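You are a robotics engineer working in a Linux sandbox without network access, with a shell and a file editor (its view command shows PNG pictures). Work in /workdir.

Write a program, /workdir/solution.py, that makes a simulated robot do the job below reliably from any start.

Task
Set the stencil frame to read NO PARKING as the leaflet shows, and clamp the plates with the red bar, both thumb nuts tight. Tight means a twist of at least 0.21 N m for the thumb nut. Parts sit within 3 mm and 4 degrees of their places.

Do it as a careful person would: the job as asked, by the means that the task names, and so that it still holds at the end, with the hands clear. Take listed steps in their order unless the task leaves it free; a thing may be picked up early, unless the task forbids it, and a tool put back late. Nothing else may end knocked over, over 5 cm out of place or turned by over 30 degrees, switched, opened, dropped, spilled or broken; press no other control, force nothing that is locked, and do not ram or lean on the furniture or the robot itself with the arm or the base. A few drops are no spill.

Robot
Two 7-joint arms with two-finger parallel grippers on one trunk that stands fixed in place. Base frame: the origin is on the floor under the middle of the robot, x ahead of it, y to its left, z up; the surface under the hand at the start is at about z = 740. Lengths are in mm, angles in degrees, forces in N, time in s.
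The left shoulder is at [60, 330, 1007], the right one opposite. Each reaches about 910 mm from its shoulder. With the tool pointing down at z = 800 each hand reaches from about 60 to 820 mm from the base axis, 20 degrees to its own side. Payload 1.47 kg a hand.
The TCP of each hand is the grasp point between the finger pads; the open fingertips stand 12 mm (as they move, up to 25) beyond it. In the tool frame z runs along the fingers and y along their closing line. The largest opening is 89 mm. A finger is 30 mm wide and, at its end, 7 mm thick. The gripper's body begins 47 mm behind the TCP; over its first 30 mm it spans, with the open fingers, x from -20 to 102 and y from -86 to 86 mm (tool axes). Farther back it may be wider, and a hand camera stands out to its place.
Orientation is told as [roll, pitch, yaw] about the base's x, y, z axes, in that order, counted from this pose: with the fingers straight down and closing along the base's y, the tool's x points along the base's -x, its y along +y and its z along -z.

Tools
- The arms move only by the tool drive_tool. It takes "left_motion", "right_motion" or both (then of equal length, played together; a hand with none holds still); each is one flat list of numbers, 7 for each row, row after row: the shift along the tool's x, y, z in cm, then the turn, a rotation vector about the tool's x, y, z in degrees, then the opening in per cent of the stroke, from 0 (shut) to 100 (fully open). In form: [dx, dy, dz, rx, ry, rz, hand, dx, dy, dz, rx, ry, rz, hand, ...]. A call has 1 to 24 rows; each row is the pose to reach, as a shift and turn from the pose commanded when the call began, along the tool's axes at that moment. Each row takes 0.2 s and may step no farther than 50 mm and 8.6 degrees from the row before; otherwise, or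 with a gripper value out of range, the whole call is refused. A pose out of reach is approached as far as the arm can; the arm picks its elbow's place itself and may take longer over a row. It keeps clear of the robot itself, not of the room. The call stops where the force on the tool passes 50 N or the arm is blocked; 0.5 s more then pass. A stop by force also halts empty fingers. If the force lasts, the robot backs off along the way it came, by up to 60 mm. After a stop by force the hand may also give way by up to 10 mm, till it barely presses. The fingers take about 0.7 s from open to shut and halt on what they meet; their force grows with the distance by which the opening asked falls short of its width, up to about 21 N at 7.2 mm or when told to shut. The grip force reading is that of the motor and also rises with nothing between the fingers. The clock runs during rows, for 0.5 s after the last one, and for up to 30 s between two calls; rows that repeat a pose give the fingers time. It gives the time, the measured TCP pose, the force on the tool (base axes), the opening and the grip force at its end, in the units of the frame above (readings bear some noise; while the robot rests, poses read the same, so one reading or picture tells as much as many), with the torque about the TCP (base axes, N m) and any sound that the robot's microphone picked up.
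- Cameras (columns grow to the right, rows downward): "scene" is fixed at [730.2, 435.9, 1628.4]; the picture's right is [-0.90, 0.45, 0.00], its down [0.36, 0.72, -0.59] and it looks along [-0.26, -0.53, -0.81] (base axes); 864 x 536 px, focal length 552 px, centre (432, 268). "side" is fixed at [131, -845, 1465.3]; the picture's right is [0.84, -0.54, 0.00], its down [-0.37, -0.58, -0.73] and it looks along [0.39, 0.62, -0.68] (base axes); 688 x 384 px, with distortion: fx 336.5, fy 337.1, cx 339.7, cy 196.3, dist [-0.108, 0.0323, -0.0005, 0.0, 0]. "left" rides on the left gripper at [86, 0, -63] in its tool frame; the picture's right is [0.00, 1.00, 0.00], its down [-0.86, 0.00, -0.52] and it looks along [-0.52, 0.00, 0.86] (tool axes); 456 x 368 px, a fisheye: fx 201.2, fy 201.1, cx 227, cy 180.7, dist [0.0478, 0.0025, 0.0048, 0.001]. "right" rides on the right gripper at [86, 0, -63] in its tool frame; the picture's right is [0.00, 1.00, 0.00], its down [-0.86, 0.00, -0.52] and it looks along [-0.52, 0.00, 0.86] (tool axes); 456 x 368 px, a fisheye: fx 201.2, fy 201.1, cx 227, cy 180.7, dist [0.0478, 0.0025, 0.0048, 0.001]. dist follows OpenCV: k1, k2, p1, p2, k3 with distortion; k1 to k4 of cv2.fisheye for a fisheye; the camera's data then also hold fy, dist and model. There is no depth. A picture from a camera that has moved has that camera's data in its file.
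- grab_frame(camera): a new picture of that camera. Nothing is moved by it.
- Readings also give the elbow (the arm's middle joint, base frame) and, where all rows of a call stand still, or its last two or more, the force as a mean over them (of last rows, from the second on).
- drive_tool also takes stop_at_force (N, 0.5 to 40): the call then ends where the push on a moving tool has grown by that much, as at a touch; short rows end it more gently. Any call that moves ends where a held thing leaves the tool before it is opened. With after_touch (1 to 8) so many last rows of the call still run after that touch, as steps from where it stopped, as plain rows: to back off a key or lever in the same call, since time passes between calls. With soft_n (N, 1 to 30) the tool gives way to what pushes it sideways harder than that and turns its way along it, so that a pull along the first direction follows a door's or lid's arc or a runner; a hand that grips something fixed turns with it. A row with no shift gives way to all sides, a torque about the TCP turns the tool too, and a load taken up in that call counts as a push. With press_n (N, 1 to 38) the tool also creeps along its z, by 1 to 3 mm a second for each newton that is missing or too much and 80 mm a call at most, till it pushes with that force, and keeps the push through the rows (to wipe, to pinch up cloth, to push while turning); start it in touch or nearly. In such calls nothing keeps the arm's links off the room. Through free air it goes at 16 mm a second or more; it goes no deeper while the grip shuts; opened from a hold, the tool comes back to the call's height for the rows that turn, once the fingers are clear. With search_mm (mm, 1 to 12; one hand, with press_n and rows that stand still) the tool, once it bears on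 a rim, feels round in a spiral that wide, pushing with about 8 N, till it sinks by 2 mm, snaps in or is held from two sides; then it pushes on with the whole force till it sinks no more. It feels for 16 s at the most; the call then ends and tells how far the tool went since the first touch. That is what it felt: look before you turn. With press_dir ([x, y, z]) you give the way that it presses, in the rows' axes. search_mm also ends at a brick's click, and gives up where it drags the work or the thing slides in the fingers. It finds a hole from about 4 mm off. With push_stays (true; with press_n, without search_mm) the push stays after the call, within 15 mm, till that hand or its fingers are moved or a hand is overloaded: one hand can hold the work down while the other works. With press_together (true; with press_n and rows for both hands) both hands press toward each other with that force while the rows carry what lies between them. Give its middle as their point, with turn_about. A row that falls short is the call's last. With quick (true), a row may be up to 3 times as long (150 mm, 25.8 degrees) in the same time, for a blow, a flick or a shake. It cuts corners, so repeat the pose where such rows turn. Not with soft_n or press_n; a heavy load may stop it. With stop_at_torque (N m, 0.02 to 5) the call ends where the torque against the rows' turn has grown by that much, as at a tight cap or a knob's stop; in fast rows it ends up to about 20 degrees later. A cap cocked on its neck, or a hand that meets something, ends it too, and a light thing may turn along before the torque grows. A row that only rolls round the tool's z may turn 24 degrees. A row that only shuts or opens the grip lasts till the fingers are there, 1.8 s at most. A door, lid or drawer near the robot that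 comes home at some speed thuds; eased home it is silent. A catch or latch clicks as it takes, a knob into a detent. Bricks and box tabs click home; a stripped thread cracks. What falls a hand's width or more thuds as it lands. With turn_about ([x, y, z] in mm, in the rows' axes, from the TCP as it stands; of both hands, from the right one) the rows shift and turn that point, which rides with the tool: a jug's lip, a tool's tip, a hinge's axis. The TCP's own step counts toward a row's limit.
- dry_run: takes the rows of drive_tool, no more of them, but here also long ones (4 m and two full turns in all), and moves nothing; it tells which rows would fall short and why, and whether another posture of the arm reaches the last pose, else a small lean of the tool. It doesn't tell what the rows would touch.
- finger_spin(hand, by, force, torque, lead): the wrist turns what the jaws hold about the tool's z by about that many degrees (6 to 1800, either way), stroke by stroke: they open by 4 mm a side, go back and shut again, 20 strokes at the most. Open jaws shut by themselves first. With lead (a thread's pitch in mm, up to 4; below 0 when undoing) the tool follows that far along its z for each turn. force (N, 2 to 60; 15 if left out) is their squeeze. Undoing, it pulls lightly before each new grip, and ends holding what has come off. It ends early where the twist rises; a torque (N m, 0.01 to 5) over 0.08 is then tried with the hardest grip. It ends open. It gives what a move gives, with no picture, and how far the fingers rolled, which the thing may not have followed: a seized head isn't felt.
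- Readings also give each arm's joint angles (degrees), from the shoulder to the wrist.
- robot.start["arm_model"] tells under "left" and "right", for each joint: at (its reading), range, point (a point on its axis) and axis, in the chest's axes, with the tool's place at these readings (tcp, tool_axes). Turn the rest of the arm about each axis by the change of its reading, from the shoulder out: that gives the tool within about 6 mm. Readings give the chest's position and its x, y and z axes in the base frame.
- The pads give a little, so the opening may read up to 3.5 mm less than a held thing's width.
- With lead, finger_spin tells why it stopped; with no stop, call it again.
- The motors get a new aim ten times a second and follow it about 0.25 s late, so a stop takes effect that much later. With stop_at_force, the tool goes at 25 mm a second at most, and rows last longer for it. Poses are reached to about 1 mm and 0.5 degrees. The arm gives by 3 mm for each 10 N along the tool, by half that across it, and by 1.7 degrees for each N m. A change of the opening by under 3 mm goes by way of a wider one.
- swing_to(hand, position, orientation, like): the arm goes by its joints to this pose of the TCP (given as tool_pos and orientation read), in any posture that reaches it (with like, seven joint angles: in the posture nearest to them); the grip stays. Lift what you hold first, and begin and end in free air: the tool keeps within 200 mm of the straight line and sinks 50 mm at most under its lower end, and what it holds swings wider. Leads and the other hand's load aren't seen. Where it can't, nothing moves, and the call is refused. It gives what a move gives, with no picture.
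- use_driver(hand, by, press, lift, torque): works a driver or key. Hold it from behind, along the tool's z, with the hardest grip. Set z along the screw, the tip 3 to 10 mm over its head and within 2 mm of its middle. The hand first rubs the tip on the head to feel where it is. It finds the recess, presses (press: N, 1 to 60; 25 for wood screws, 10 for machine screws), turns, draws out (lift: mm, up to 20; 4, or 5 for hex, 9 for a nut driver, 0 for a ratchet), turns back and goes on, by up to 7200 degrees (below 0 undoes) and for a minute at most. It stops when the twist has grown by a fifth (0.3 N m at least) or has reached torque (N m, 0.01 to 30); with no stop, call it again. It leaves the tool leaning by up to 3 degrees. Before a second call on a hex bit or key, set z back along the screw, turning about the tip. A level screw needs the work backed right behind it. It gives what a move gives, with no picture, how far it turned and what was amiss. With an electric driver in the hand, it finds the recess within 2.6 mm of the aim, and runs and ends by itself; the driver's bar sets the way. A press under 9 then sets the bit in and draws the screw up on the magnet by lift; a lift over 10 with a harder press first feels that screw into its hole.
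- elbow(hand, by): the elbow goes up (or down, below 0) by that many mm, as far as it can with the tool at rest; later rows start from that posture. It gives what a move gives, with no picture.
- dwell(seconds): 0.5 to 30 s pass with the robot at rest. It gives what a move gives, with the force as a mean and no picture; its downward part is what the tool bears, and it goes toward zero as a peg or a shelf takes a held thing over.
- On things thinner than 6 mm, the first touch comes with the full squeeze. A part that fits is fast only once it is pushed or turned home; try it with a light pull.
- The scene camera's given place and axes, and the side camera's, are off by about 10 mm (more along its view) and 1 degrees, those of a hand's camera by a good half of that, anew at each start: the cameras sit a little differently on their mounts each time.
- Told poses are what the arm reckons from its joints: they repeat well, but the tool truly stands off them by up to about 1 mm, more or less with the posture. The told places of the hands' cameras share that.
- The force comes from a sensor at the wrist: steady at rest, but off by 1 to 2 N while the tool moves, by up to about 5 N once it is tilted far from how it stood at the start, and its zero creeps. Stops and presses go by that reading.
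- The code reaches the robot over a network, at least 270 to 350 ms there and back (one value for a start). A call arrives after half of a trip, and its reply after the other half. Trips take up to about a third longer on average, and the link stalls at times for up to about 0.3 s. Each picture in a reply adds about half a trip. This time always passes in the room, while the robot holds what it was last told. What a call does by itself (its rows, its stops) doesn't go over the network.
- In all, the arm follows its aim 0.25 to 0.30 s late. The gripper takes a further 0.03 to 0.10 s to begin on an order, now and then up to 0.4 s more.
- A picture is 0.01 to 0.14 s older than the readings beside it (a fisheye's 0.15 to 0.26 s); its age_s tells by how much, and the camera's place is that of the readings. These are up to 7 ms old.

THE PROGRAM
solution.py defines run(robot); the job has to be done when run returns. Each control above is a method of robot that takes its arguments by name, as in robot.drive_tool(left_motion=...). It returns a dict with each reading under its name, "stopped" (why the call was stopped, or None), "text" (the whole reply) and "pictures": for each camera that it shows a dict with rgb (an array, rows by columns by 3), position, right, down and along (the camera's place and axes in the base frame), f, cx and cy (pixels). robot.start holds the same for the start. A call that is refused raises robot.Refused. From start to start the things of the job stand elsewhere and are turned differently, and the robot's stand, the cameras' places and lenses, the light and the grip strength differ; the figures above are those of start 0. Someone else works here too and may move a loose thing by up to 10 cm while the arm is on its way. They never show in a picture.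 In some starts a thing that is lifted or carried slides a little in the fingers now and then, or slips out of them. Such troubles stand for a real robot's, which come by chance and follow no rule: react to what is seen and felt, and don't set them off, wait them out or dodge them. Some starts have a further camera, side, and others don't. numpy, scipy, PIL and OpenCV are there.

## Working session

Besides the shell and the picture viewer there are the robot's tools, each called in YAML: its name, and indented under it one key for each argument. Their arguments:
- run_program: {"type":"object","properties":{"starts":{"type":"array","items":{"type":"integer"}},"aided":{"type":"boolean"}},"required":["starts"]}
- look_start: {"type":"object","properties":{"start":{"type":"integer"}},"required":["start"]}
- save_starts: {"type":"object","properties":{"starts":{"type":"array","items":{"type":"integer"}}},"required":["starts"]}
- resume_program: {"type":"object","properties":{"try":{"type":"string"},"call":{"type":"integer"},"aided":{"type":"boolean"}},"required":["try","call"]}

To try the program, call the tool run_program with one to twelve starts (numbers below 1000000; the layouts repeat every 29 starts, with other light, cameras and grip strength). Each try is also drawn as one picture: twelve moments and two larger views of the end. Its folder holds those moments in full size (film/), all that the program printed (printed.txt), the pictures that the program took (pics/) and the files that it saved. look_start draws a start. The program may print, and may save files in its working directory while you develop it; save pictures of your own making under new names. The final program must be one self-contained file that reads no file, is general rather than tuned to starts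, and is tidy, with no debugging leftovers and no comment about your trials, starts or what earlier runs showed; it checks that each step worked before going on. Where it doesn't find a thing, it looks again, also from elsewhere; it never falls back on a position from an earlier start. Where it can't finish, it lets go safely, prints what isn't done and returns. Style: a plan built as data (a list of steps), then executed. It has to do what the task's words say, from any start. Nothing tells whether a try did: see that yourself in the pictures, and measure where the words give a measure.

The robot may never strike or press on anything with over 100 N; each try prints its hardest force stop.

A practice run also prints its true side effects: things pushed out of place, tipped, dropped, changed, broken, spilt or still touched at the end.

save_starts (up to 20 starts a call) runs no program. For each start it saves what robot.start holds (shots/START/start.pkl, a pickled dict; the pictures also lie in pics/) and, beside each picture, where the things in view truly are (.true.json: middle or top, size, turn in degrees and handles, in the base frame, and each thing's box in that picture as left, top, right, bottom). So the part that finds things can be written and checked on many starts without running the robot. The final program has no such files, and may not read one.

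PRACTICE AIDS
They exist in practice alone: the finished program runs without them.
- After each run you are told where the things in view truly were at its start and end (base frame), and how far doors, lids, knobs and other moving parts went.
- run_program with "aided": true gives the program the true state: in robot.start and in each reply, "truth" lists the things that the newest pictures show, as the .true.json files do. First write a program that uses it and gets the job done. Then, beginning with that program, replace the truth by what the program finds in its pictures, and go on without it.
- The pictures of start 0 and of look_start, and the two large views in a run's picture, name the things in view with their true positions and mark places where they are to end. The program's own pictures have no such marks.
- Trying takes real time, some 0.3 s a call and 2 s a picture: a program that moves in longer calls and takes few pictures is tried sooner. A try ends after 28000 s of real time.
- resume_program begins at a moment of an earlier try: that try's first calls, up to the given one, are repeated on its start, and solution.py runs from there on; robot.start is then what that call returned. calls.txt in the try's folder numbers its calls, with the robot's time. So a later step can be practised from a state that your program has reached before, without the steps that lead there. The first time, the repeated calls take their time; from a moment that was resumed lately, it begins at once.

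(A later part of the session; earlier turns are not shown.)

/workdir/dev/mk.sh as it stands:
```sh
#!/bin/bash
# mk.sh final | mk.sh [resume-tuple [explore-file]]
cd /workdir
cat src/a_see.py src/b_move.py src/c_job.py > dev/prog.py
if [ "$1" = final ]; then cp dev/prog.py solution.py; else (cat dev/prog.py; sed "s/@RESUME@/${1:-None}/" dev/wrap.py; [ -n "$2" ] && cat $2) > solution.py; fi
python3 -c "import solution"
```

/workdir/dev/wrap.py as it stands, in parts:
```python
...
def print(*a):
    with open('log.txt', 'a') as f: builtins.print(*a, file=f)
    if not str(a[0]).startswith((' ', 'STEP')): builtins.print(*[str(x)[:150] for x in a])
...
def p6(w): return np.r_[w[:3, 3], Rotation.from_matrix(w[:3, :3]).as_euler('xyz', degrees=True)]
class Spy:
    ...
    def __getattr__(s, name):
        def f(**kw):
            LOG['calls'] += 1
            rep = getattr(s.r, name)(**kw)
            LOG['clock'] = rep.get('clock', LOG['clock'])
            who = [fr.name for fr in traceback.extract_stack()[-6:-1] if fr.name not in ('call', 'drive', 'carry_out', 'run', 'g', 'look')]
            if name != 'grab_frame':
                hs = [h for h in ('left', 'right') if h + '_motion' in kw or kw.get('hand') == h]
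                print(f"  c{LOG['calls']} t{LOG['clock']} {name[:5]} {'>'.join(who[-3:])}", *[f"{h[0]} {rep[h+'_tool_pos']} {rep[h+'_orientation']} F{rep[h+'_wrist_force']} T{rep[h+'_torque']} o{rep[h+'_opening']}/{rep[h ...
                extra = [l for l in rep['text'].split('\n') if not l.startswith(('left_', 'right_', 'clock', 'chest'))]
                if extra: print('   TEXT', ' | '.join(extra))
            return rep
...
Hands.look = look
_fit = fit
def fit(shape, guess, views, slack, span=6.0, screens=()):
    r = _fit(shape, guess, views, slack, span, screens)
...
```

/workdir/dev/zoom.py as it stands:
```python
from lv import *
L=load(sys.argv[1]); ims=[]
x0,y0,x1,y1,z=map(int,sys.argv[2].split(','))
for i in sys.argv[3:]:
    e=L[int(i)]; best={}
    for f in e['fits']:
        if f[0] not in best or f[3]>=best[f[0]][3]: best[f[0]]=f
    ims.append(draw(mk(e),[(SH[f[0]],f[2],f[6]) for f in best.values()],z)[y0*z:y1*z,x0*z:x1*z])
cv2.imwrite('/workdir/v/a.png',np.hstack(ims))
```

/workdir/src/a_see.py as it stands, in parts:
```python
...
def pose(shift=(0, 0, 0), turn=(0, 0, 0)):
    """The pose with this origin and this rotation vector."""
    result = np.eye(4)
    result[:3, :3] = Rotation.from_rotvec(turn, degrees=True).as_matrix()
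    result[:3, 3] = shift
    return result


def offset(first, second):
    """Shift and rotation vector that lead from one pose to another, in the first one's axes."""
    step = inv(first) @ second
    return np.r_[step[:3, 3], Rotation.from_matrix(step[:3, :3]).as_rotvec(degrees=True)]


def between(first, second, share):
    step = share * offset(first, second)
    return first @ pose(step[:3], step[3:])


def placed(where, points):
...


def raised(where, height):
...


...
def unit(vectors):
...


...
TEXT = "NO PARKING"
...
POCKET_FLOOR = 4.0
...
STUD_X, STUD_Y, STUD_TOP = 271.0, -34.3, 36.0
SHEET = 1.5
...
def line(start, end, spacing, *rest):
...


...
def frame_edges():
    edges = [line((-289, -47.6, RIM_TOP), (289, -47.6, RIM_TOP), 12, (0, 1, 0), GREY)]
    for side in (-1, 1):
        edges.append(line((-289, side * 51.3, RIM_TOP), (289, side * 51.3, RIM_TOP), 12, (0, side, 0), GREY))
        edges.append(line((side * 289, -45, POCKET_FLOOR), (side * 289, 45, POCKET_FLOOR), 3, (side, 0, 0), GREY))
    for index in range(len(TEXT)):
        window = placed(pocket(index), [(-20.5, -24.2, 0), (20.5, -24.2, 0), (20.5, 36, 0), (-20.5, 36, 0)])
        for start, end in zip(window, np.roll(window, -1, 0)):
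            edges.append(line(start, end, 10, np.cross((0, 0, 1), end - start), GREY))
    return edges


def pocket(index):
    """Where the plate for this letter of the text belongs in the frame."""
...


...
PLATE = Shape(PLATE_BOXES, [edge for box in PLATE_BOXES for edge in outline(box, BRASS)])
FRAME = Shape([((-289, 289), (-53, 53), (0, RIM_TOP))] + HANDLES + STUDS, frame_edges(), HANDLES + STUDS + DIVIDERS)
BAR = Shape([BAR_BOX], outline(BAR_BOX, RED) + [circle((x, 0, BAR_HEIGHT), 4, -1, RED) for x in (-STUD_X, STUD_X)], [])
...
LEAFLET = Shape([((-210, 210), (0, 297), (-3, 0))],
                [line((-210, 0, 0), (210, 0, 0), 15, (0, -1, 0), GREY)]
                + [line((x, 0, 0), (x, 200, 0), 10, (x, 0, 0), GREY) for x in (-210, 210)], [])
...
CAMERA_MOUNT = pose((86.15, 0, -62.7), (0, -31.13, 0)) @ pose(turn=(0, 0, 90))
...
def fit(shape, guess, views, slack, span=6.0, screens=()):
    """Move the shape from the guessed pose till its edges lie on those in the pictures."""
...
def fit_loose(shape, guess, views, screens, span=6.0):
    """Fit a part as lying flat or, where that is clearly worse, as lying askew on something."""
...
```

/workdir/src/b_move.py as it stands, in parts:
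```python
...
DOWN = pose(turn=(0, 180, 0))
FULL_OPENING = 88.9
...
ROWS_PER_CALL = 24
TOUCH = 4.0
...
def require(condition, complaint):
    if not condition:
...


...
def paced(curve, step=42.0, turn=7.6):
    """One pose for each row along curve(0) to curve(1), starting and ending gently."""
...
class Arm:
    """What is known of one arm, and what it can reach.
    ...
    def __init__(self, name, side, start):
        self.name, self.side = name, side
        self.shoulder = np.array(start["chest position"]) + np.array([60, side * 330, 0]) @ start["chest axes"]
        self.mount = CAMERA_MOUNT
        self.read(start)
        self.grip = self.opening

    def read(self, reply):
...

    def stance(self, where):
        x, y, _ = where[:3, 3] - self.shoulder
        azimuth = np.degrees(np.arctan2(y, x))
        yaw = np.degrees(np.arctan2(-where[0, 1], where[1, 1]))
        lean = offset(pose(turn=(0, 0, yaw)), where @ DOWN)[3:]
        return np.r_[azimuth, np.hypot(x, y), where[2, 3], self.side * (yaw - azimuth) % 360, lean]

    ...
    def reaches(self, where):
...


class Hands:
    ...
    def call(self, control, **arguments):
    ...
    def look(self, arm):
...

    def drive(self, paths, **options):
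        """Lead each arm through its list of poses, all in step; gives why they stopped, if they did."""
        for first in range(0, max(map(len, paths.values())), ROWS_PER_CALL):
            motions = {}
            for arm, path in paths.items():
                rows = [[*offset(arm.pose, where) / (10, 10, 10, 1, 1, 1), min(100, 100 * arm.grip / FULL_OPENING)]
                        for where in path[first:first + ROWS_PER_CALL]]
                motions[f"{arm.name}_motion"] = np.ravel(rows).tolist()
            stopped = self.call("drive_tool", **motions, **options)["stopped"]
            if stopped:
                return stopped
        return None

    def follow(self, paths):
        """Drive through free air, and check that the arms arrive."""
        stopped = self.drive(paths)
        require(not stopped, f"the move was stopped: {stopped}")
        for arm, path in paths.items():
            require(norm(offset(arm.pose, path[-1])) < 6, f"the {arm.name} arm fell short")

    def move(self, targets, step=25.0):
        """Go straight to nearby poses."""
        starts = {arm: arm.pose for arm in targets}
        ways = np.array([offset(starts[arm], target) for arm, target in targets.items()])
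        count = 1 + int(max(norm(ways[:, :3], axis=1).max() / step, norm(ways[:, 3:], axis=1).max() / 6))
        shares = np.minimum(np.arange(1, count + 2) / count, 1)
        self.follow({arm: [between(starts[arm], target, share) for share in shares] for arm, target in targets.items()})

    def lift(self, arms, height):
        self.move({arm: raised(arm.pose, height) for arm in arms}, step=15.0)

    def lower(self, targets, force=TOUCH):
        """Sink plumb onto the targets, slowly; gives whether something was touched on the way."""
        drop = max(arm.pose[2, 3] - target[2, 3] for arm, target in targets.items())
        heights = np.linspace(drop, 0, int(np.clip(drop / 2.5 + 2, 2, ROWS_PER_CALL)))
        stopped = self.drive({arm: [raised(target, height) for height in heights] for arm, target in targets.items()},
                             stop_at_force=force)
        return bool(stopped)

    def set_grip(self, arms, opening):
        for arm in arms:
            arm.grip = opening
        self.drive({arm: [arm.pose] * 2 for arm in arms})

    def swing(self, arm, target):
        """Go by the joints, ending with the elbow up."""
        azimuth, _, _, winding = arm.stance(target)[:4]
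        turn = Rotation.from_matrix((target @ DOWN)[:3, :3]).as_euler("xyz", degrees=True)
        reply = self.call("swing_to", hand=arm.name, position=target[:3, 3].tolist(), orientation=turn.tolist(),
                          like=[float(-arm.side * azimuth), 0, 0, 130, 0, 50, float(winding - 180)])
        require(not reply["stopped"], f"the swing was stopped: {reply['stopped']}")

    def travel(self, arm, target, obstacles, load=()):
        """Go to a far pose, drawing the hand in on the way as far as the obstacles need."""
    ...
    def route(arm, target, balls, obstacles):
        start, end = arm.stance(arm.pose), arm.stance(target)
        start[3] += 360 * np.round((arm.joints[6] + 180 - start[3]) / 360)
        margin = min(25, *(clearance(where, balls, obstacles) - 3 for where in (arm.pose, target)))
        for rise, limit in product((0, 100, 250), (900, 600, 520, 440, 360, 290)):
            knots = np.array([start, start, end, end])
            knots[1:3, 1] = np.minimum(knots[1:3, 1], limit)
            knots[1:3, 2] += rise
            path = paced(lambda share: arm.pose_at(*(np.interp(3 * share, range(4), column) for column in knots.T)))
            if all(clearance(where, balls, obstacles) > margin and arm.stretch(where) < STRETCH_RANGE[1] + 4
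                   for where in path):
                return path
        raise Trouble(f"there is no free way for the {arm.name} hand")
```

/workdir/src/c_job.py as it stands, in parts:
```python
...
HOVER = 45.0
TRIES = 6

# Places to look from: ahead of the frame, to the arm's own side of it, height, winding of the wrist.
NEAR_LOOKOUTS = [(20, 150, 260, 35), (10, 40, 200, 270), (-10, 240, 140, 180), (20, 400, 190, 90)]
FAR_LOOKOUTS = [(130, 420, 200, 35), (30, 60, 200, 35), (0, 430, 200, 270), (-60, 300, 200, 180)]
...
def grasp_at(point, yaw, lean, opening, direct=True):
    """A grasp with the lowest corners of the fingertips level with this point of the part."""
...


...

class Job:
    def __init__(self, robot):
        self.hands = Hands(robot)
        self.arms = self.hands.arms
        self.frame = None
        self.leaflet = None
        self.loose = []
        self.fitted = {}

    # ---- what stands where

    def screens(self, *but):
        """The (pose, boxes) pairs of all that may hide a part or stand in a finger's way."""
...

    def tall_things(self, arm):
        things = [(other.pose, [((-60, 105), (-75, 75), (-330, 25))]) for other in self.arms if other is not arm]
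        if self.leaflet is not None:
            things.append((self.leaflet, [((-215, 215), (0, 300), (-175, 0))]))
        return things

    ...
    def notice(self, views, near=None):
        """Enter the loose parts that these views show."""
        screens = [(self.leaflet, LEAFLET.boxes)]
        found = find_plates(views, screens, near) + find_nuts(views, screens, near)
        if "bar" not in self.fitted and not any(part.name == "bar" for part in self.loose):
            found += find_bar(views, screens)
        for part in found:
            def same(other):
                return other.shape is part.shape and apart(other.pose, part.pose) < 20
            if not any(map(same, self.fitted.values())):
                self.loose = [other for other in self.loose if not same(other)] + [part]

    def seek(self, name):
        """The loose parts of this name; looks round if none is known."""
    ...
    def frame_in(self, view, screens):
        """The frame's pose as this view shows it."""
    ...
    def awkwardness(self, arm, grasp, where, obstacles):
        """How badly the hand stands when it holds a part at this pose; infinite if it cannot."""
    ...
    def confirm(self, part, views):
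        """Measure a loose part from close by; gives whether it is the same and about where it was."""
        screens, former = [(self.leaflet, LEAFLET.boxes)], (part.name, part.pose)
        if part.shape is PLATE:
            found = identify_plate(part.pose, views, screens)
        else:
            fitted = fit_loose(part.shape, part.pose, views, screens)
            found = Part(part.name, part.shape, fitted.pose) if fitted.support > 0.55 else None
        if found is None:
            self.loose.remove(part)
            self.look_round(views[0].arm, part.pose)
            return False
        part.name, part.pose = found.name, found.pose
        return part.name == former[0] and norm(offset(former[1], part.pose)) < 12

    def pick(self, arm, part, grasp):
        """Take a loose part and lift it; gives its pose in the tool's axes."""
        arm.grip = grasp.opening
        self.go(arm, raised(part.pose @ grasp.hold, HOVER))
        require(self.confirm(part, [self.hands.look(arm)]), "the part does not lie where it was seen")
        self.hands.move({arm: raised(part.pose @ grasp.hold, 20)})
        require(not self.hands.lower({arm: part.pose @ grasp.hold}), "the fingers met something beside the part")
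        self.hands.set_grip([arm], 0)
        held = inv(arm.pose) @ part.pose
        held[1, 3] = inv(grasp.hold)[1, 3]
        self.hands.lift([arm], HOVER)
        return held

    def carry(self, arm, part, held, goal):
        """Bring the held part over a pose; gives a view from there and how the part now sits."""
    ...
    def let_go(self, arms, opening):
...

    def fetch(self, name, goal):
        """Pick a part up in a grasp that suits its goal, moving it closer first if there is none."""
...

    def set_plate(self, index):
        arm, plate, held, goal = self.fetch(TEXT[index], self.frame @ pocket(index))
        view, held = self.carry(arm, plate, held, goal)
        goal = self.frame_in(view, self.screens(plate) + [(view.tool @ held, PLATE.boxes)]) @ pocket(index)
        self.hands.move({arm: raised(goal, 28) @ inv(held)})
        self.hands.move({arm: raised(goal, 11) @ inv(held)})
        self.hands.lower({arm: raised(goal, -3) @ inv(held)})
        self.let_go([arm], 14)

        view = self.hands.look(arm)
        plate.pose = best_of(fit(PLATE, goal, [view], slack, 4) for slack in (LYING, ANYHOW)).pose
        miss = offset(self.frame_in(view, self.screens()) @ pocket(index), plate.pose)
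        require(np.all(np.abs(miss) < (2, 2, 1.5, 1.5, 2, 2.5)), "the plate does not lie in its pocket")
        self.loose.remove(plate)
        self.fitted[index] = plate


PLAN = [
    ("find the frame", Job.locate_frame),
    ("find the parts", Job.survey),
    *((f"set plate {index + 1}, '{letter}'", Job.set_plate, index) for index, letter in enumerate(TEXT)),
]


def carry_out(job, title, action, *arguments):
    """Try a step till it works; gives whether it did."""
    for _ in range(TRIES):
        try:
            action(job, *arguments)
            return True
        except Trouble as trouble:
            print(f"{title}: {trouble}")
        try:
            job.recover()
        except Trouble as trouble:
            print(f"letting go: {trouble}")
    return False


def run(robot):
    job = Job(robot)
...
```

View /workdir/v/a.png

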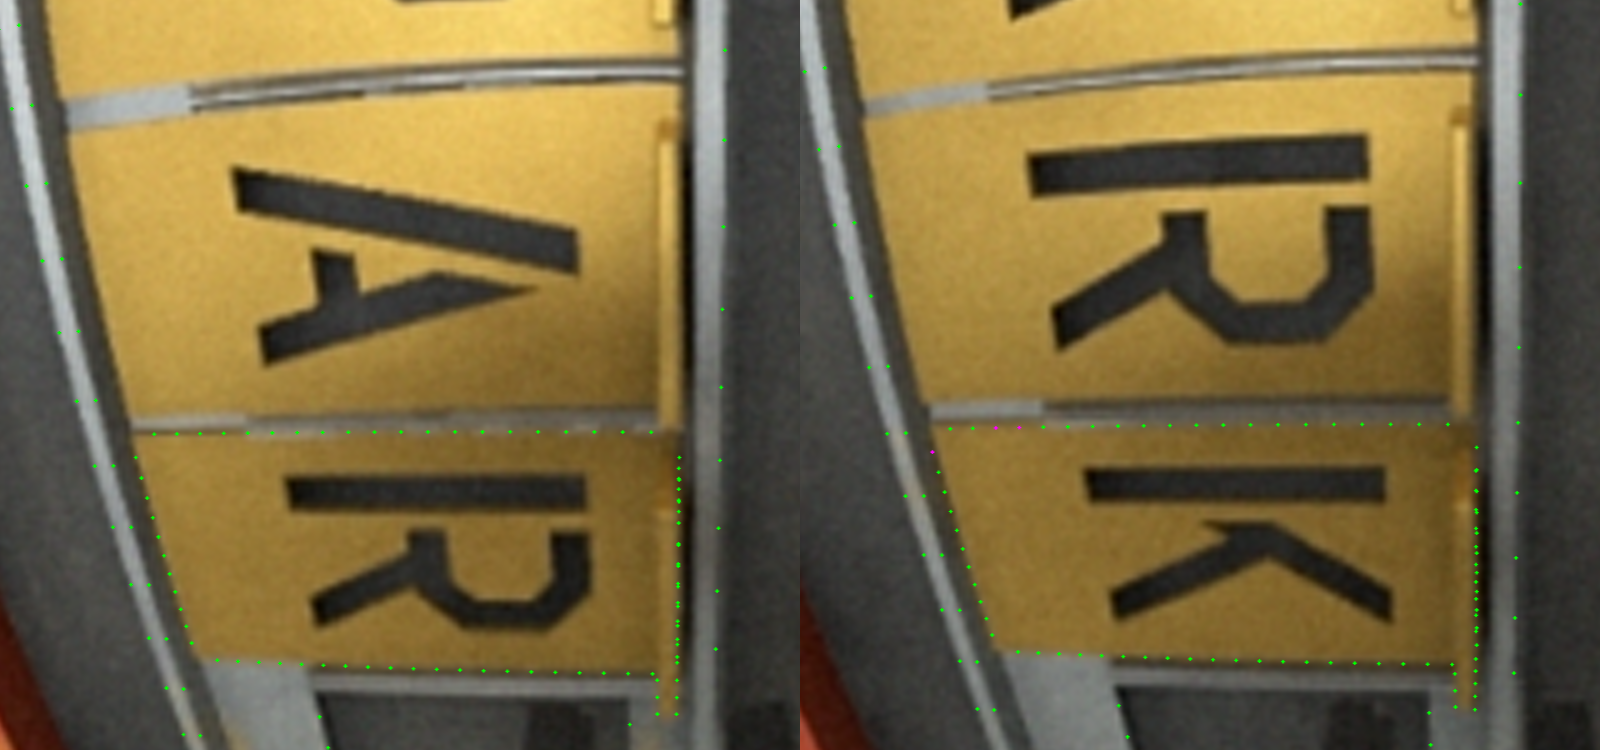

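```bash
cd /workdir && cat > dev/ed.py <<'E'
def edit(path, *pairs):
    path='/workdir/'+path; s=open(path).read()
    for a,b in zip(pairs[::2],pairs[1::2]):
        if isinstance(a,tuple):
            i=s.index(a[0]); j=s.index(a[1],i+1) if a[1] else len(s); s=s[:i]+b+s[j:]
        else:
            assert s.count(a)==1,(s.count(a),a); s=s.replace(a,b)
    open(path,'w').write(s)
E
python3 - <<'E'
import sys; sys.path.insert(0,'dev'); from ed import edit
edit('src/a_see.py',"edges.append(line(start, end, 10, np.cross","edges.append(line(start, end, 7, np.cross")
edit('src/b_move.py',
"        self.grip = self.opening\n","        self.aim, self.grip = self.pose, self.opening\n",
('    def drive(self','    def follow'),'''    def drive(self, paths, **options):
        """Lead each arm through its list of poses, all in step; gives why they stopped, if they did."""
        for first in range(0, max(map(len, paths.values())), ROWS_PER_CALL):
            legs = {arm: path[first:first + ROWS_PER_CALL] for arm, path in paths.items()}
            motions = {f"{arm.name}_motion": arm.rows(leg) for arm, leg in legs.items()}
            stopped = self.call("drive_tool", **motions, **options)["stopped"]
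            for arm, leg in legs.items():
                arm.reckon_aim(leg, stopped)
            if stopped:
                return stopped
        return None

''',
'''    def stance(self, where):''','''    def rows(self, path):
        hand = min(100, 100 * self.grip / FULL_OPENING)
        return np.ravel([[*offset(self.aim, where) / (10, 10, 10, 1, 1, 1), hand] for where in path]).tolist()

    def reckon_aim(self, path, stopped):
        """Keep track of the commanded pose, drawing it to the measured one so that it cannot drift."""
        aims = path[-1:]
        if stopped:
            aims = [between(a, b, share) for a, b in zip([self.aim, *path], path) for share in np.linspace(0, 1, 21)]
        aim = min(aims, key=lambda where: norm(offset(where, self.pose)))
        self.aim = between(aim, self.pose, 0.15) if norm(offset(aim, self.pose)) < 4 else self.pose

    def stance(self, where):''',
"starts = {arm: arm.pose for arm in targets}","starts = {arm: arm.aim for arm in targets}",
"shares = np.minimum(np.arange(1, count + 2) / count, 1)","shares = np.arange(1, count + 1) / count",
"{arm: raised(arm.pose, height) for arm in arms}, step=15.0","{arm: raised(arm.aim, height) for arm in arms}, step=16.0",
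"def lower(self, targets, force=TOUCH)","def lower(self, targets, step=2.0, force=TOUCH)",
"drop / 2.5 + 2","drop / step + 2",
"[arm.pose] * 2","[arm.aim] * 2",
'''        require(not reply["stopped"], f"the swing''','''        arm.reckon_aim([target], reply["stopped"])
        require(not reply["stopped"], f"the swing''',
"start, end = arm.stance(arm.pose), arm.stance(target)","start, end = arm.stance(arm.aim), arm.stance(target)",
)
edit('src/c_job.py',
'''    def tall_things(''','''    def fixed_screens(self):
        return [(self.leaflet, LEAFLET.boxes), (self.frame, FRAME.screens)]

    def tall_things(''',
'''        screens = [(self.leaflet, LEAFLET.boxes)]
''','''        screens = self.fixed_screens()
''',
"screens, former = [(self.leaflet, LEAFLET.boxes)], (part","screens, former = self.fixed_screens(), (part",
'''        self.hands.move({arm: raised(part.pose @ grasp.hold, 20)})
''','',
"self.hands.lower({arm: part.pose @ grasp.hold}), \"the fingers met something beside the part\"","self.hands.lower({arm: part.pose @ grasp.hold}, step=5), \"the fingers met something\"",
('    def set_plate','PLAN = ['),'''    def set_plate(self, index):
        arm, plate, held, goal = self.fetch(TEXT[index], self.frame @ pocket(index))
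        away_from_camera = -np.sign(inv(held)[0, 0])
        beside = [goal @ pose((away_from_camera * shift, 0, 0)) for shift in (45, 30, 15)]
        beside = [where for where in beside if arm.reaches(raised(where, HOVER) @ inv(held))]
        view, held = self.carry(arm, plate, held, [*beside, goal][0])
        goal = self.frame_in(view, self.screens(plate) + [(view.tool @ held, PLATE.boxes)]) @ pocket(index)
        plate.pose = goal
        self.hands.move({arm: raised(goal, 38) @ inv(held)})
        for nudge in (0, 1.4, -1.4):
            seat = goal @ pose((nudge, 0, 0)) @ inv(held)
            self.hands.move({arm: raised(seat, 10)}, step=10)
            self.hands.lower({arm: raised(seat, -3)})
            if arm.pose[2, 3] < seat[2, 3] + 3:
                break
        self.let_go([arm], 14)

        found = fit_loose(PLATE, goal, [self.hands.look(arm)], self.fixed_screens(), 4)
        plate.pose = found.pose
        require(found.support > 0.6 and np.all(np.abs(offset(goal, found.pose)) < SEATED),
                "the plate does not lie in its pocket")
        self.loose.remove(plate)
        self.fitted[index] = plate

    def lay_bar(self):
        """Both hands take the bar, each with its camera over one hole."""
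        bar = self.seek("bar")[0]
        bar.pose, goal = rightwards(bar.pose), rightwards(self.frame @ BAR_SEAT)
        obstacles = self.screens(bar) + [(self.frame, FRAME.boxes)]
        grasps, views = {}, []
        for arm in self.arms:
            costs = [self.awkwardness(arm, grasp, bar.pose, obstacles) + self.awkwardness(arm, grasp, goal, [])
                     + 0.1 * abs(abs((grasp.hold @ CAMERA_MOUNT)[0, 3]) - STUD_X) for grasp in BAR_GRASPS[arm.side]]
            require(min(costs) < np.inf, "the bar is out of reach")
            grasps[arm] = BAR_GRASPS[arm.side][np.argmin(costs)]
        for arm in sorted(self.arms, key=lambda arm: arm.side * (arm.pose[1, 3] - self.frame[1, 3])):
            arm.grip = grasps[arm].opening
            self.hands.travel(arm, raised(bar.pose @ grasps[arm].hold, HOVER), self.tall_things(arm))
            views.append(self.hands.look(arm))
        require(self.confirm(bar, views), "the bar does not lie where it was seen")
        require(not self.hands.lower({arm: bar.pose @ grasp.hold for arm, grasp in grasps.items()}, step=5),
                "the fingers met something")
        self.hands.set_grip(self.arms, 0)
        holds = {arm: inv(bar.pose) @ arm.pose for arm in self.arms}
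        self.hands.lift(self.arms, HOVER)

        beside = rightwards(self.frame @ BAR_SEAT @ pose((0, -40, HOVER - 3)))
        way = paced(lambda share: between(raised(bar.pose, HOVER), beside, share), step=25, turn=2)
        self.hands.follow({arm: [where @ hold for where in way] for arm, hold in holds.items()})
        holes, studs = [], []
        for arm in self.arms:
            view = self.hands.look(arm)
            found = fit(BAR, view.tool @ inv(holds[arm]), [view], (10, 3, 1, 1, 0.3, 1))
            require(found.support > 0.5, "the bar is no longer in the fingers")
            frame = self.frame_in(view, self.screens(bar) + [(found.pose, BAR.boxes)])
            holes.append(placed(found.pose, (-arm.side * STUD_X, 0, 0)))
            studs.append(placed(rightwards(frame @ BAR_SEAT), (-arm.side * STUD_X, 0, 0)))
        goal = spanning(*studs)
        holds = {arm: inv(spanning(*holes)) @ arm.pose for arm in self.arms}
        self.hands.move({arm: raised(goal, 42) @ hold for arm, hold in holds.items()}, step=15)
        self.hands.move({arm: raised(goal, 35) @ hold for arm, hold in holds.items()})
        for arm in self.arms:
            self.hands.look(arm)
        self.hands.lower({arm: raised(goal, -3) @ hold for arm, hold in holds.items()}, force=8)
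        self.let_go(self.arms, 32)
        views = [self.hands.look(arm) for arm in self.arms]
        found = fit_loose(BAR, goal, views, [], 4)
        bar.pose = found.pose
        self.loose.remove(bar)
        self.fitted["bar"] = bar


''',
'''enumerate(TEXT)),
''','''enumerate(TEXT)),
    ("lay the bar over the studs", Job.lay_bar),
''',
'''

class Job:''','''BAR_GRASPS = {side: [grasp_at((-side * x, 0, 7), 90 - side * 90, lean, 34)
                     for x in range(125, 246, 15) for lean in range(-20, 21, 10)] for side in (-1, 1)}


def rightwards(bar):
    """Of the two poses that describe how the bar lies, the one whose x points to the robot's right."""
    return bar if bar[1, 0] < 0 else bar @ pose(turn=(0, 0, 180))


def spanning(left, right):
    """The pose of the bar with its holes at these points."""
    along = unit(right - left)
    across = unit(np.cross((0, 0, 1), along))
    result = pose((left + right) / 2)
    result[:3, :3] = np.c_[along, across, np.cross(along, across)]
    return result


class Job:''',
"TRIES = 6\n","""TRIES = 6
BAR_SEAT = pose((0, STUD_Y, POCKET_FLOOR + SHEET))
SEATED = (2.5, 2.5, 1.8, 1.8, 3.5, 2.5)  # how far a fitted part may seem off, along and about x, y and z
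""")
edit('dev/wrap.py',"_fit = fit\n",'''_ra = Arm.reckon_aim
def ra(self, path, stopped):
    e = p6(self.pose @ DOWN) - p6(path[-1] @ DOWN); print(f"   miss {self.name[0]} {e}"); _ra(self, path, stopped)
Arm.reckon_aim = ra
_fit = fit
''',"str(rep['stopped']))","str(rep['stopped']).replace('the force on the tool changed by as much as was asked','touch').split('; the commanded')[0])",
"('left_', 'right_', 'clock', 'chest')","('left_', 'right_', 'clock', 'chest', 'left joints', 'right joints', 'stopped in')")
E
dev/mk.sh; cat > dev/lg.sh <<'E'
#!/bin/bash
# lg.sh run step [lines]
awk -v s="STEP $2 " 'index($0,"STEP")==1{f=index($0,s)==1} f' $(ls -d /workdir/runs/$1* | tail -1)/log.txt | sed -E 's/ +/ /g; s/, /,/g; s/\[ /[/g; s/ \]/]/g' | cut -c1-${4:-220} | head -${3:-60}
E
chmod +x dev/lg.sh
```

```text
(no output)
```

run_program:
  starts: [0,10]
  aided: true

```text
start 0: the program ran to its end; ended at 722 s after 353 calls; force stops 0; side effects: none; picture: runs/009_start0/film.png
truly, at the start (base frame, mm): stencil frame middle [388.0, -145.0, 758.0], turned -92.0 degrees; letter n plate middle [511.0, 211.0, 750.0], turned 176.0 degrees; letter o plate middle [514.0, -256.0, 750.0], turned -91.0 degrees; blank plate middle [732.0, 123.0, 750.0], turned 80.0 degrees; letter p plate middle [354.0, 286.0, 750.0], turned -20.0 degrees; letter a plate middle [571.0, -357.0, 750.0], turned -94.0 degrees; letter r plate middle [589.0, 58.0, 750.0], turned 21.0 degrees; letter k plate middle [563.0, -85.0, 750.0], turned -85.0 degrees; letter i plate middle [392.0, -566.0, 750.0], turned -48.0 degrees; letter n plate middle [651.0, -470.0, 750.0], turned -1.0 degrees; letter g plate middle [521.0, -169.0, 750.0], turned 78.0 degrees; clamp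 bar middle [287.0, -134.0, 748.0], turned -92.0 degrees; thumb nut middle [234.0, 31.0, 749.0], turned 154.0 degrees; thumb nut middle [499.0, -520.0, 749.0], turned -150.0 degrees; leaflet middle [781.0, -164.0, 873.0], turned -80.0 degrees
truly, at the end (base frame, mm): stencil frame middle [388.0, -145.0, 758.0], turned -92.0 degrees; letter n plate middle [397.0, 84.0, 755.0], turned -92.0 degrees; letter o plate middle [394.0, 33.0, 755.0], turned -92.0 degrees; blank plate middle [392.0, -17.0, 755.0], turned -92.0 degrees; letter p plate middle [390.0, -68.0, 755.0], turned -92.0 degrees; letter a plate middle [389.0, -119.0, 755.0], turned -92.0 degrees; letter r plate middle [387.0, -170.0, 755.0], turned -92.0 degrees; letter k plate middle [385.0, -221.0, 755.0], turned -93.0 degrees; letter i plate middle [383.0, -272.0, 755.0], turned -92.0 degrees; letter n plate middle [381.0, -323.0, 755.0], turned -92.0 degrees; letter g plate middle [379.0, -375.0, 755.0], turned -92.0 degrees; clamp bar middle [353.0, -143.0, 755.0], turned -92.0 degrees; thumb nut middle [234.0, 31.0, 749.0], turned 154.0 degrees; thumb nut middle [499.0, -520.0, 749.0], turned -150.0 degrees
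set plate 3, ' ': the left arm fell short
set plate 3, ' ': the part does not lie where it was seen
set plate 3, ' ': the part does not lie where it was seen
set plate 9, 'N': the plate does not lie in its pocket
set plate 9, 'N': the fingers met something
set plate 9, 'N': the plate does not lie in its pocket
set plate 9, 'N': the part does not lie where it was seen
set plate 10, 'G': the plate does not lie in its pocket
set plate 10, 'G': the move was stopped: stopped in row 3 (right hand): the held thing left the tool; the commanded pose is now the measured one
set plate 10, 'G': the move was stopped: stopped in row 3 (right hand): the held thing left the tool; the commanded pose is now the measured one
set plate 10, 'G': the right arm fell short
set plate 10, 'G': the part does not lie where it was seen
ALL DONE calls 353 t=721.0 real=1293

start 10: the program ran to its end; ended at 232 s after 92 calls; force stops 0; side effects: none; picture: runs/009_start10/film.png
truly, at the start (base frame, mm): stencil frame middle [565.0, -68.0, 758.0], turned -89.0 degrees; letter n plate middle [736.0, 187.0, 750.0], turned -94.0 degrees; letter o plate middle [723.0, -223.0, 750.0], turned 54.0 degrees; blank plate middle [728.0, 106.0, 750.0], turned -94.0 degrees; letter p plate middle [774.0, 325.0, 750.0], turned 143.0 degrees; letter a plate middle [841.0, -387.0, 750.0], turned 22.0 degrees; letter r plate middle [592.0, 325.0, 750.0], turned -168.0 degrees; letter k plate middle [757.0, 1.0, 750.0], turned 175.0 degrees; letter i plate middle [522.0, -448.0, 750.0], turned -105.0 degrees; letter n plate middle [692.0, -349.0, 750.0], turned -88.0 degrees; letter g plate middle [736.0, -104.0, 750.0], turned -90.0 degrees; clamp bar middle [454.0, -56.0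, 748.0], turned -93.0 degrees; thumb nut middle [486.0, 270.0, 749.0], turned 32.0 degrees; thumb nut middle [681.0, -411.0, 749.0], turned -129.0 degrees
truly, at the end (base frame, mm): stencil frame middle [565.0, -68.0, 758.0], turned -89.0 degrees; letter n plate middle [736.0, 187.0, 750.0], turned -94.0 degrees; letter o plate middle [723.0, -223.0, 750.0], turned 54.0 degrees; blank plate middle [728.0, 106.0, 750.0], turned -94.0 degrees; letter p plate middle [774.0, 325.0, 750.0], turned 143.0 degrees; letter a plate middle [841.0, -387.0, 750.0], turned 22.0 degrees; letter r plate middle [592.0, 325.0, 750.0], turned -168.0 degrees; letter k plate middle [757.0, 1.0, 750.0], turned 175.0 degrees; letter i plate middle [522.0, -448.0, 750.0], turned -105.0 degrees; letter n plate middle [692.0, -349.0, 750.0], turned -88.0 degrees; letter g plate middle [736.0, -104.0, 750.0], turned -90.0 degrees; clamp bar middle [454.0, -56.0, 748.0], turned -93.0 degrees; thumb nut middle [486.0, 270.0, 749.0], turned 32.0 degrees; thumb nut middle [681.0, -411.0, 749.0], turned -129.0 degrees
find the parts: the frame shows too seldom
find the parts: the frame shows too seldom
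find the parts: the frame shows too seldom
find the parts: the frame shows too seldom
find the parts: the frame shows too seldom
find the parts: the frame shows too seldom
GAVE UP
```

```bash
cd /workdir && dev/lg.sh 009_start10 1 16; echo; dev/lg.sh 009_start0 4 30 190| grep -v "fit PLATE 0.[0-5]"
```

```text
STEP 1 find the parts after call 4 t=8.7 real=24
 c5 t19.8 drive park>travel>follow r [389.5,-537.4,910.4] [0.0,-0.1,-152.3] F[-0.1,0.3,0.4] T[-0.05,0.0,0.01] o88.8/0.0 q[-13 -12 -19 139 -5 53 -56] 
 miss r [-0.5 0.11 0.4 0. -0.1 -0.15]
 c6 t22.7 swing survey>swing l [585.3,75.1,1000.0] [-0.2,0.0,9.3] F[0.3,0.0,0.1] T[0.01,0.05,0.0] o88.8/0.1 q[5 24 26 83 -10 76 -138] 
 miss l [-0.17 0.12 0. -0.2 0. 0.19]
 c7 view 2 left survey
 fit FRAME 0.88 d[0.01 -0. -0. -0. 0. 0.] at[562.12 -69.67 736.2 0.15 -0.11 -88.27]
 c8 t30.5 swing survey>swing l [575.8,-34.7,940.4] [0.0,-0.2,-125.5] F[0.1,0.1,-0.2] T[-0.03,0.03,0.0] o88.8/0.0 q[36 34 -1 75 1 72 89] 
 miss l [0.33 0.32 0.4 0. -0.2 -0.19]
 c9 view 3 left survey
 fit FRAME 0.95 d[-0. -0. 0. -0. -0. 0.] at[565.38 -65.57 734.8 -1.07 0.41 -88.34]
 c10 t34.8 swing survey>swing l [554.7,165.3,879.6] [0.1,0.1,161.6] F[0.2,0.3,0.0] T[-0.03,0.04,0.0] o88.8/0.0 q[16 15 3 113 -1 52 0] 
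 miss l [-0.77 0.32 -0.4 0.1 0.1 0.02]
 c11 view 4 left survey
 fit FRAME 1.00 d[-0. 0. 0. 0. -0. 0.] at[568.37 -68.92 734.78 0.47 0.27 -88.36]
 c12 t39.0 swing survey>swing l [585.5,325.6,930.6] [-0.1,0.1,89.6] F[0.1,0.3,-0.2] T[-0.03,0.01,0.0] o88.8/0.1 q[-3 12 4 108 -1 60 -89] 

STEP 4 set plate 3,' ' after call 50 t=114.6 real=199
 c51 t119.5 drive park>travel>follow r [389.1,-572.2,910.2] [-0.2,-0.2,-156.4] F[-0.2,0.0,0.3] T[0.01,-0.04,0.0] o13.9/0.0 q[-23 -8 -13 135 -2 53 -58] 
 miss r [-0.9 0.31 0.2 -0.2 -0.2 -0.08]
 c52 t124.1 drive go>travel>follow l [689.4,131.0,817.4] [0.2,0.1,-100.8] F[-0.4,0.0,-0.1] T[0.01,-0.03,0.0] o22.1/0.0 q[31 48 -20 74 16 61 88] 
 miss l [0.07 0.3 -0.35 0.13 0.08 -0.07]
 c53 view 16 left pick
 fit PLATE 1.00 d[-0.31 0.05 0.27 0.02 0.03 0.1] at[732.01 122.31 740.07 -0.05 0.01 79.38]
 fit PLATE 0.74 d[0.16 -0.03 0.54 -0. -0.02 0.12] at[732.05 122.45 740.34 0.07 0. -100.6]
 fit PLATE 0.82 d[8.89 -0.08 -15.34 -0.53 -14.48 -0.14] at[730.4 113.89 724.45 -0.45 -14.46 -100.82]
 fit PLATE 0.82 d[8.73 -0.07 -15.91 -0.55 -14.46 -0.27] at[730.4 113.88 724.44 -0.45 -14.46 -100.82]
 c54 t127.6 drive fetch>pick>lower l [689.7,130.2,772.6] [0.2,0.1,-100.8] F[-0.1,-0.1,0.2] T[0.02,-0.01,0.0] o22.1/0.0 q[30 52 -19 74 17 56 88] 
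 miss l [0.47 -0.14 -0.43 0.15 0.11 -0.18]
 c55 t129.3 drive fetch>pick>set_grip l [689.8,130.2,772.8] [0.2,0.1,-100.8] F[0.1,-0.3,0.2] T[0.06,-0.03,0.0] o2.6/18.4 q[30 52 -19 74 17 56 88] 
 miss l [0.5 -0.12 -0.17 0.13 0.09 -0.15]
 c56 t130.8 drive lift>move>follow l [689.4,131.0,818.0] [0.1,0.2,-100.8] F[0.0,0.1,-0.7] T[-0.02,0.02,-0.01] o2.6/18.1 q[30 48 -19 73 16 61 88] 
 miss l [0.03 0.7 0.06 0.01 0.18 -0.13]
 c57 t136.5 drive go>travel>follow l [452.8,38.5,821.7] [-0.1,0.1,106.6] F[-0.2,0.0,-0.8] T[0.01,-0.05,-0.01] o2.6/18.1 q[32 16 5 123 -2 41 -35] 
 miss l [0.24 -0.66 0.36 -0.24 -0. -0.02]
 c58 t138.0 drive go>travel>follow l [437.8,25.4,821.7] [0.2,-0.1,88.1] F[0.0,0.1,-0.7] T[-0.02,-0.03,0.0] o2.6/17.5 q[31 15 8 124 -3 41 -51] 
 miss l [0.54 -0.36 -0.07 0.05 -0.21 0.43]
 c59 view 17 left carry
 fit PLATE 0.65 d[2.16 0.66 6.42 6.35 3.45 -2.98] at[394.83 24.48 795.23 6.18 3.85 -94.48]
 fit FRAME 1.00 d[0.63 0.07 0.05 -0.01 -0.01 -0.13] at[387.28 -145.64 740.05 -0.01 -0.01 -92.28]
 c60 t139.8 drive set_plate>move>follow l [439.2,-14.1,802.9] [6.8,3.6,90.9] F[0.4,0.0,-0.7] T[0.01,0.0,-0.01] o2.6/18.5 q[31 23 9 116 5 44 -53] 
 miss l [1.29 0.02 -0.33 0.21 0.19 0.18]
 c61 t141.3 drive set_plate>move>follow l [438.2,-16.1,781.2] [6.4,3.4,90.8] F[-2.3,-0.4,9.6] T[0.2,0.09,0.05] o3.3/18.2 q[32 26 9 116 4 42 -53] 
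 miss l [0.29 -1.98 5.97 -0.19 -0.01 0.08]
set plate 3,' ': the left arm fell short
 c62 t143.1 drive recover>lower l [438.4,-15.7,778.9] [6.5,3.5,90.8] F[-0.2,-0.1,0.4] T[0.01,0.0,0.0] o2.6/18.6 q[32 26 9 116 4 41 -53] STOP stopped in row 5 (left hand): touch
 miss l [0.2 0.4 10.9 0.1 0.1 -0.]
```

```bash
cd /workdir && dev/lg.sh 009_start10 1 40 | grep -E "fit|view" | tail -9; python3 dev/lv.py 009_start10 7 8; cp v/a.png v/b.png; python3 dev/zoom.py 009_start0 130,0,400,300,3 17
```

```text
 fit FRAME 0.10 d[-0.11 0. 0.04 1.89 0.08 -0.51] at[7.97 -0. -2.76 1.99 -0.35 0.89]
 c16 view 6 right survey
 fit FRAME 0.79 d[0.96 -0.03 0.25 -0.48 0.43 0.1] at[566.62 -80.3 733.25 1.08 -0.61 -89.31]
 c18 view 7 right survey
 fit FRAME 0.91 d[0.01 -0. 0. -0.36 0.04 -0.03] at[574.7 -212.73 734.23 -0.17 0.09 -89.2]
 c20 view 8 right survey
 fit FRAME 0.97 d[0. 0.01 0.01 -0.03 0. -0.] at[560.14 -59.02 736.88 -0.23 0.47 -89.12]
 c22 view 9 right survey
 fit FRAME 0.10 d[-11.78 -0.42 4.74 -7.45 8.64 2.01] at[-72.1 4.78 4.04 -7.42 8.89 2.13]
```

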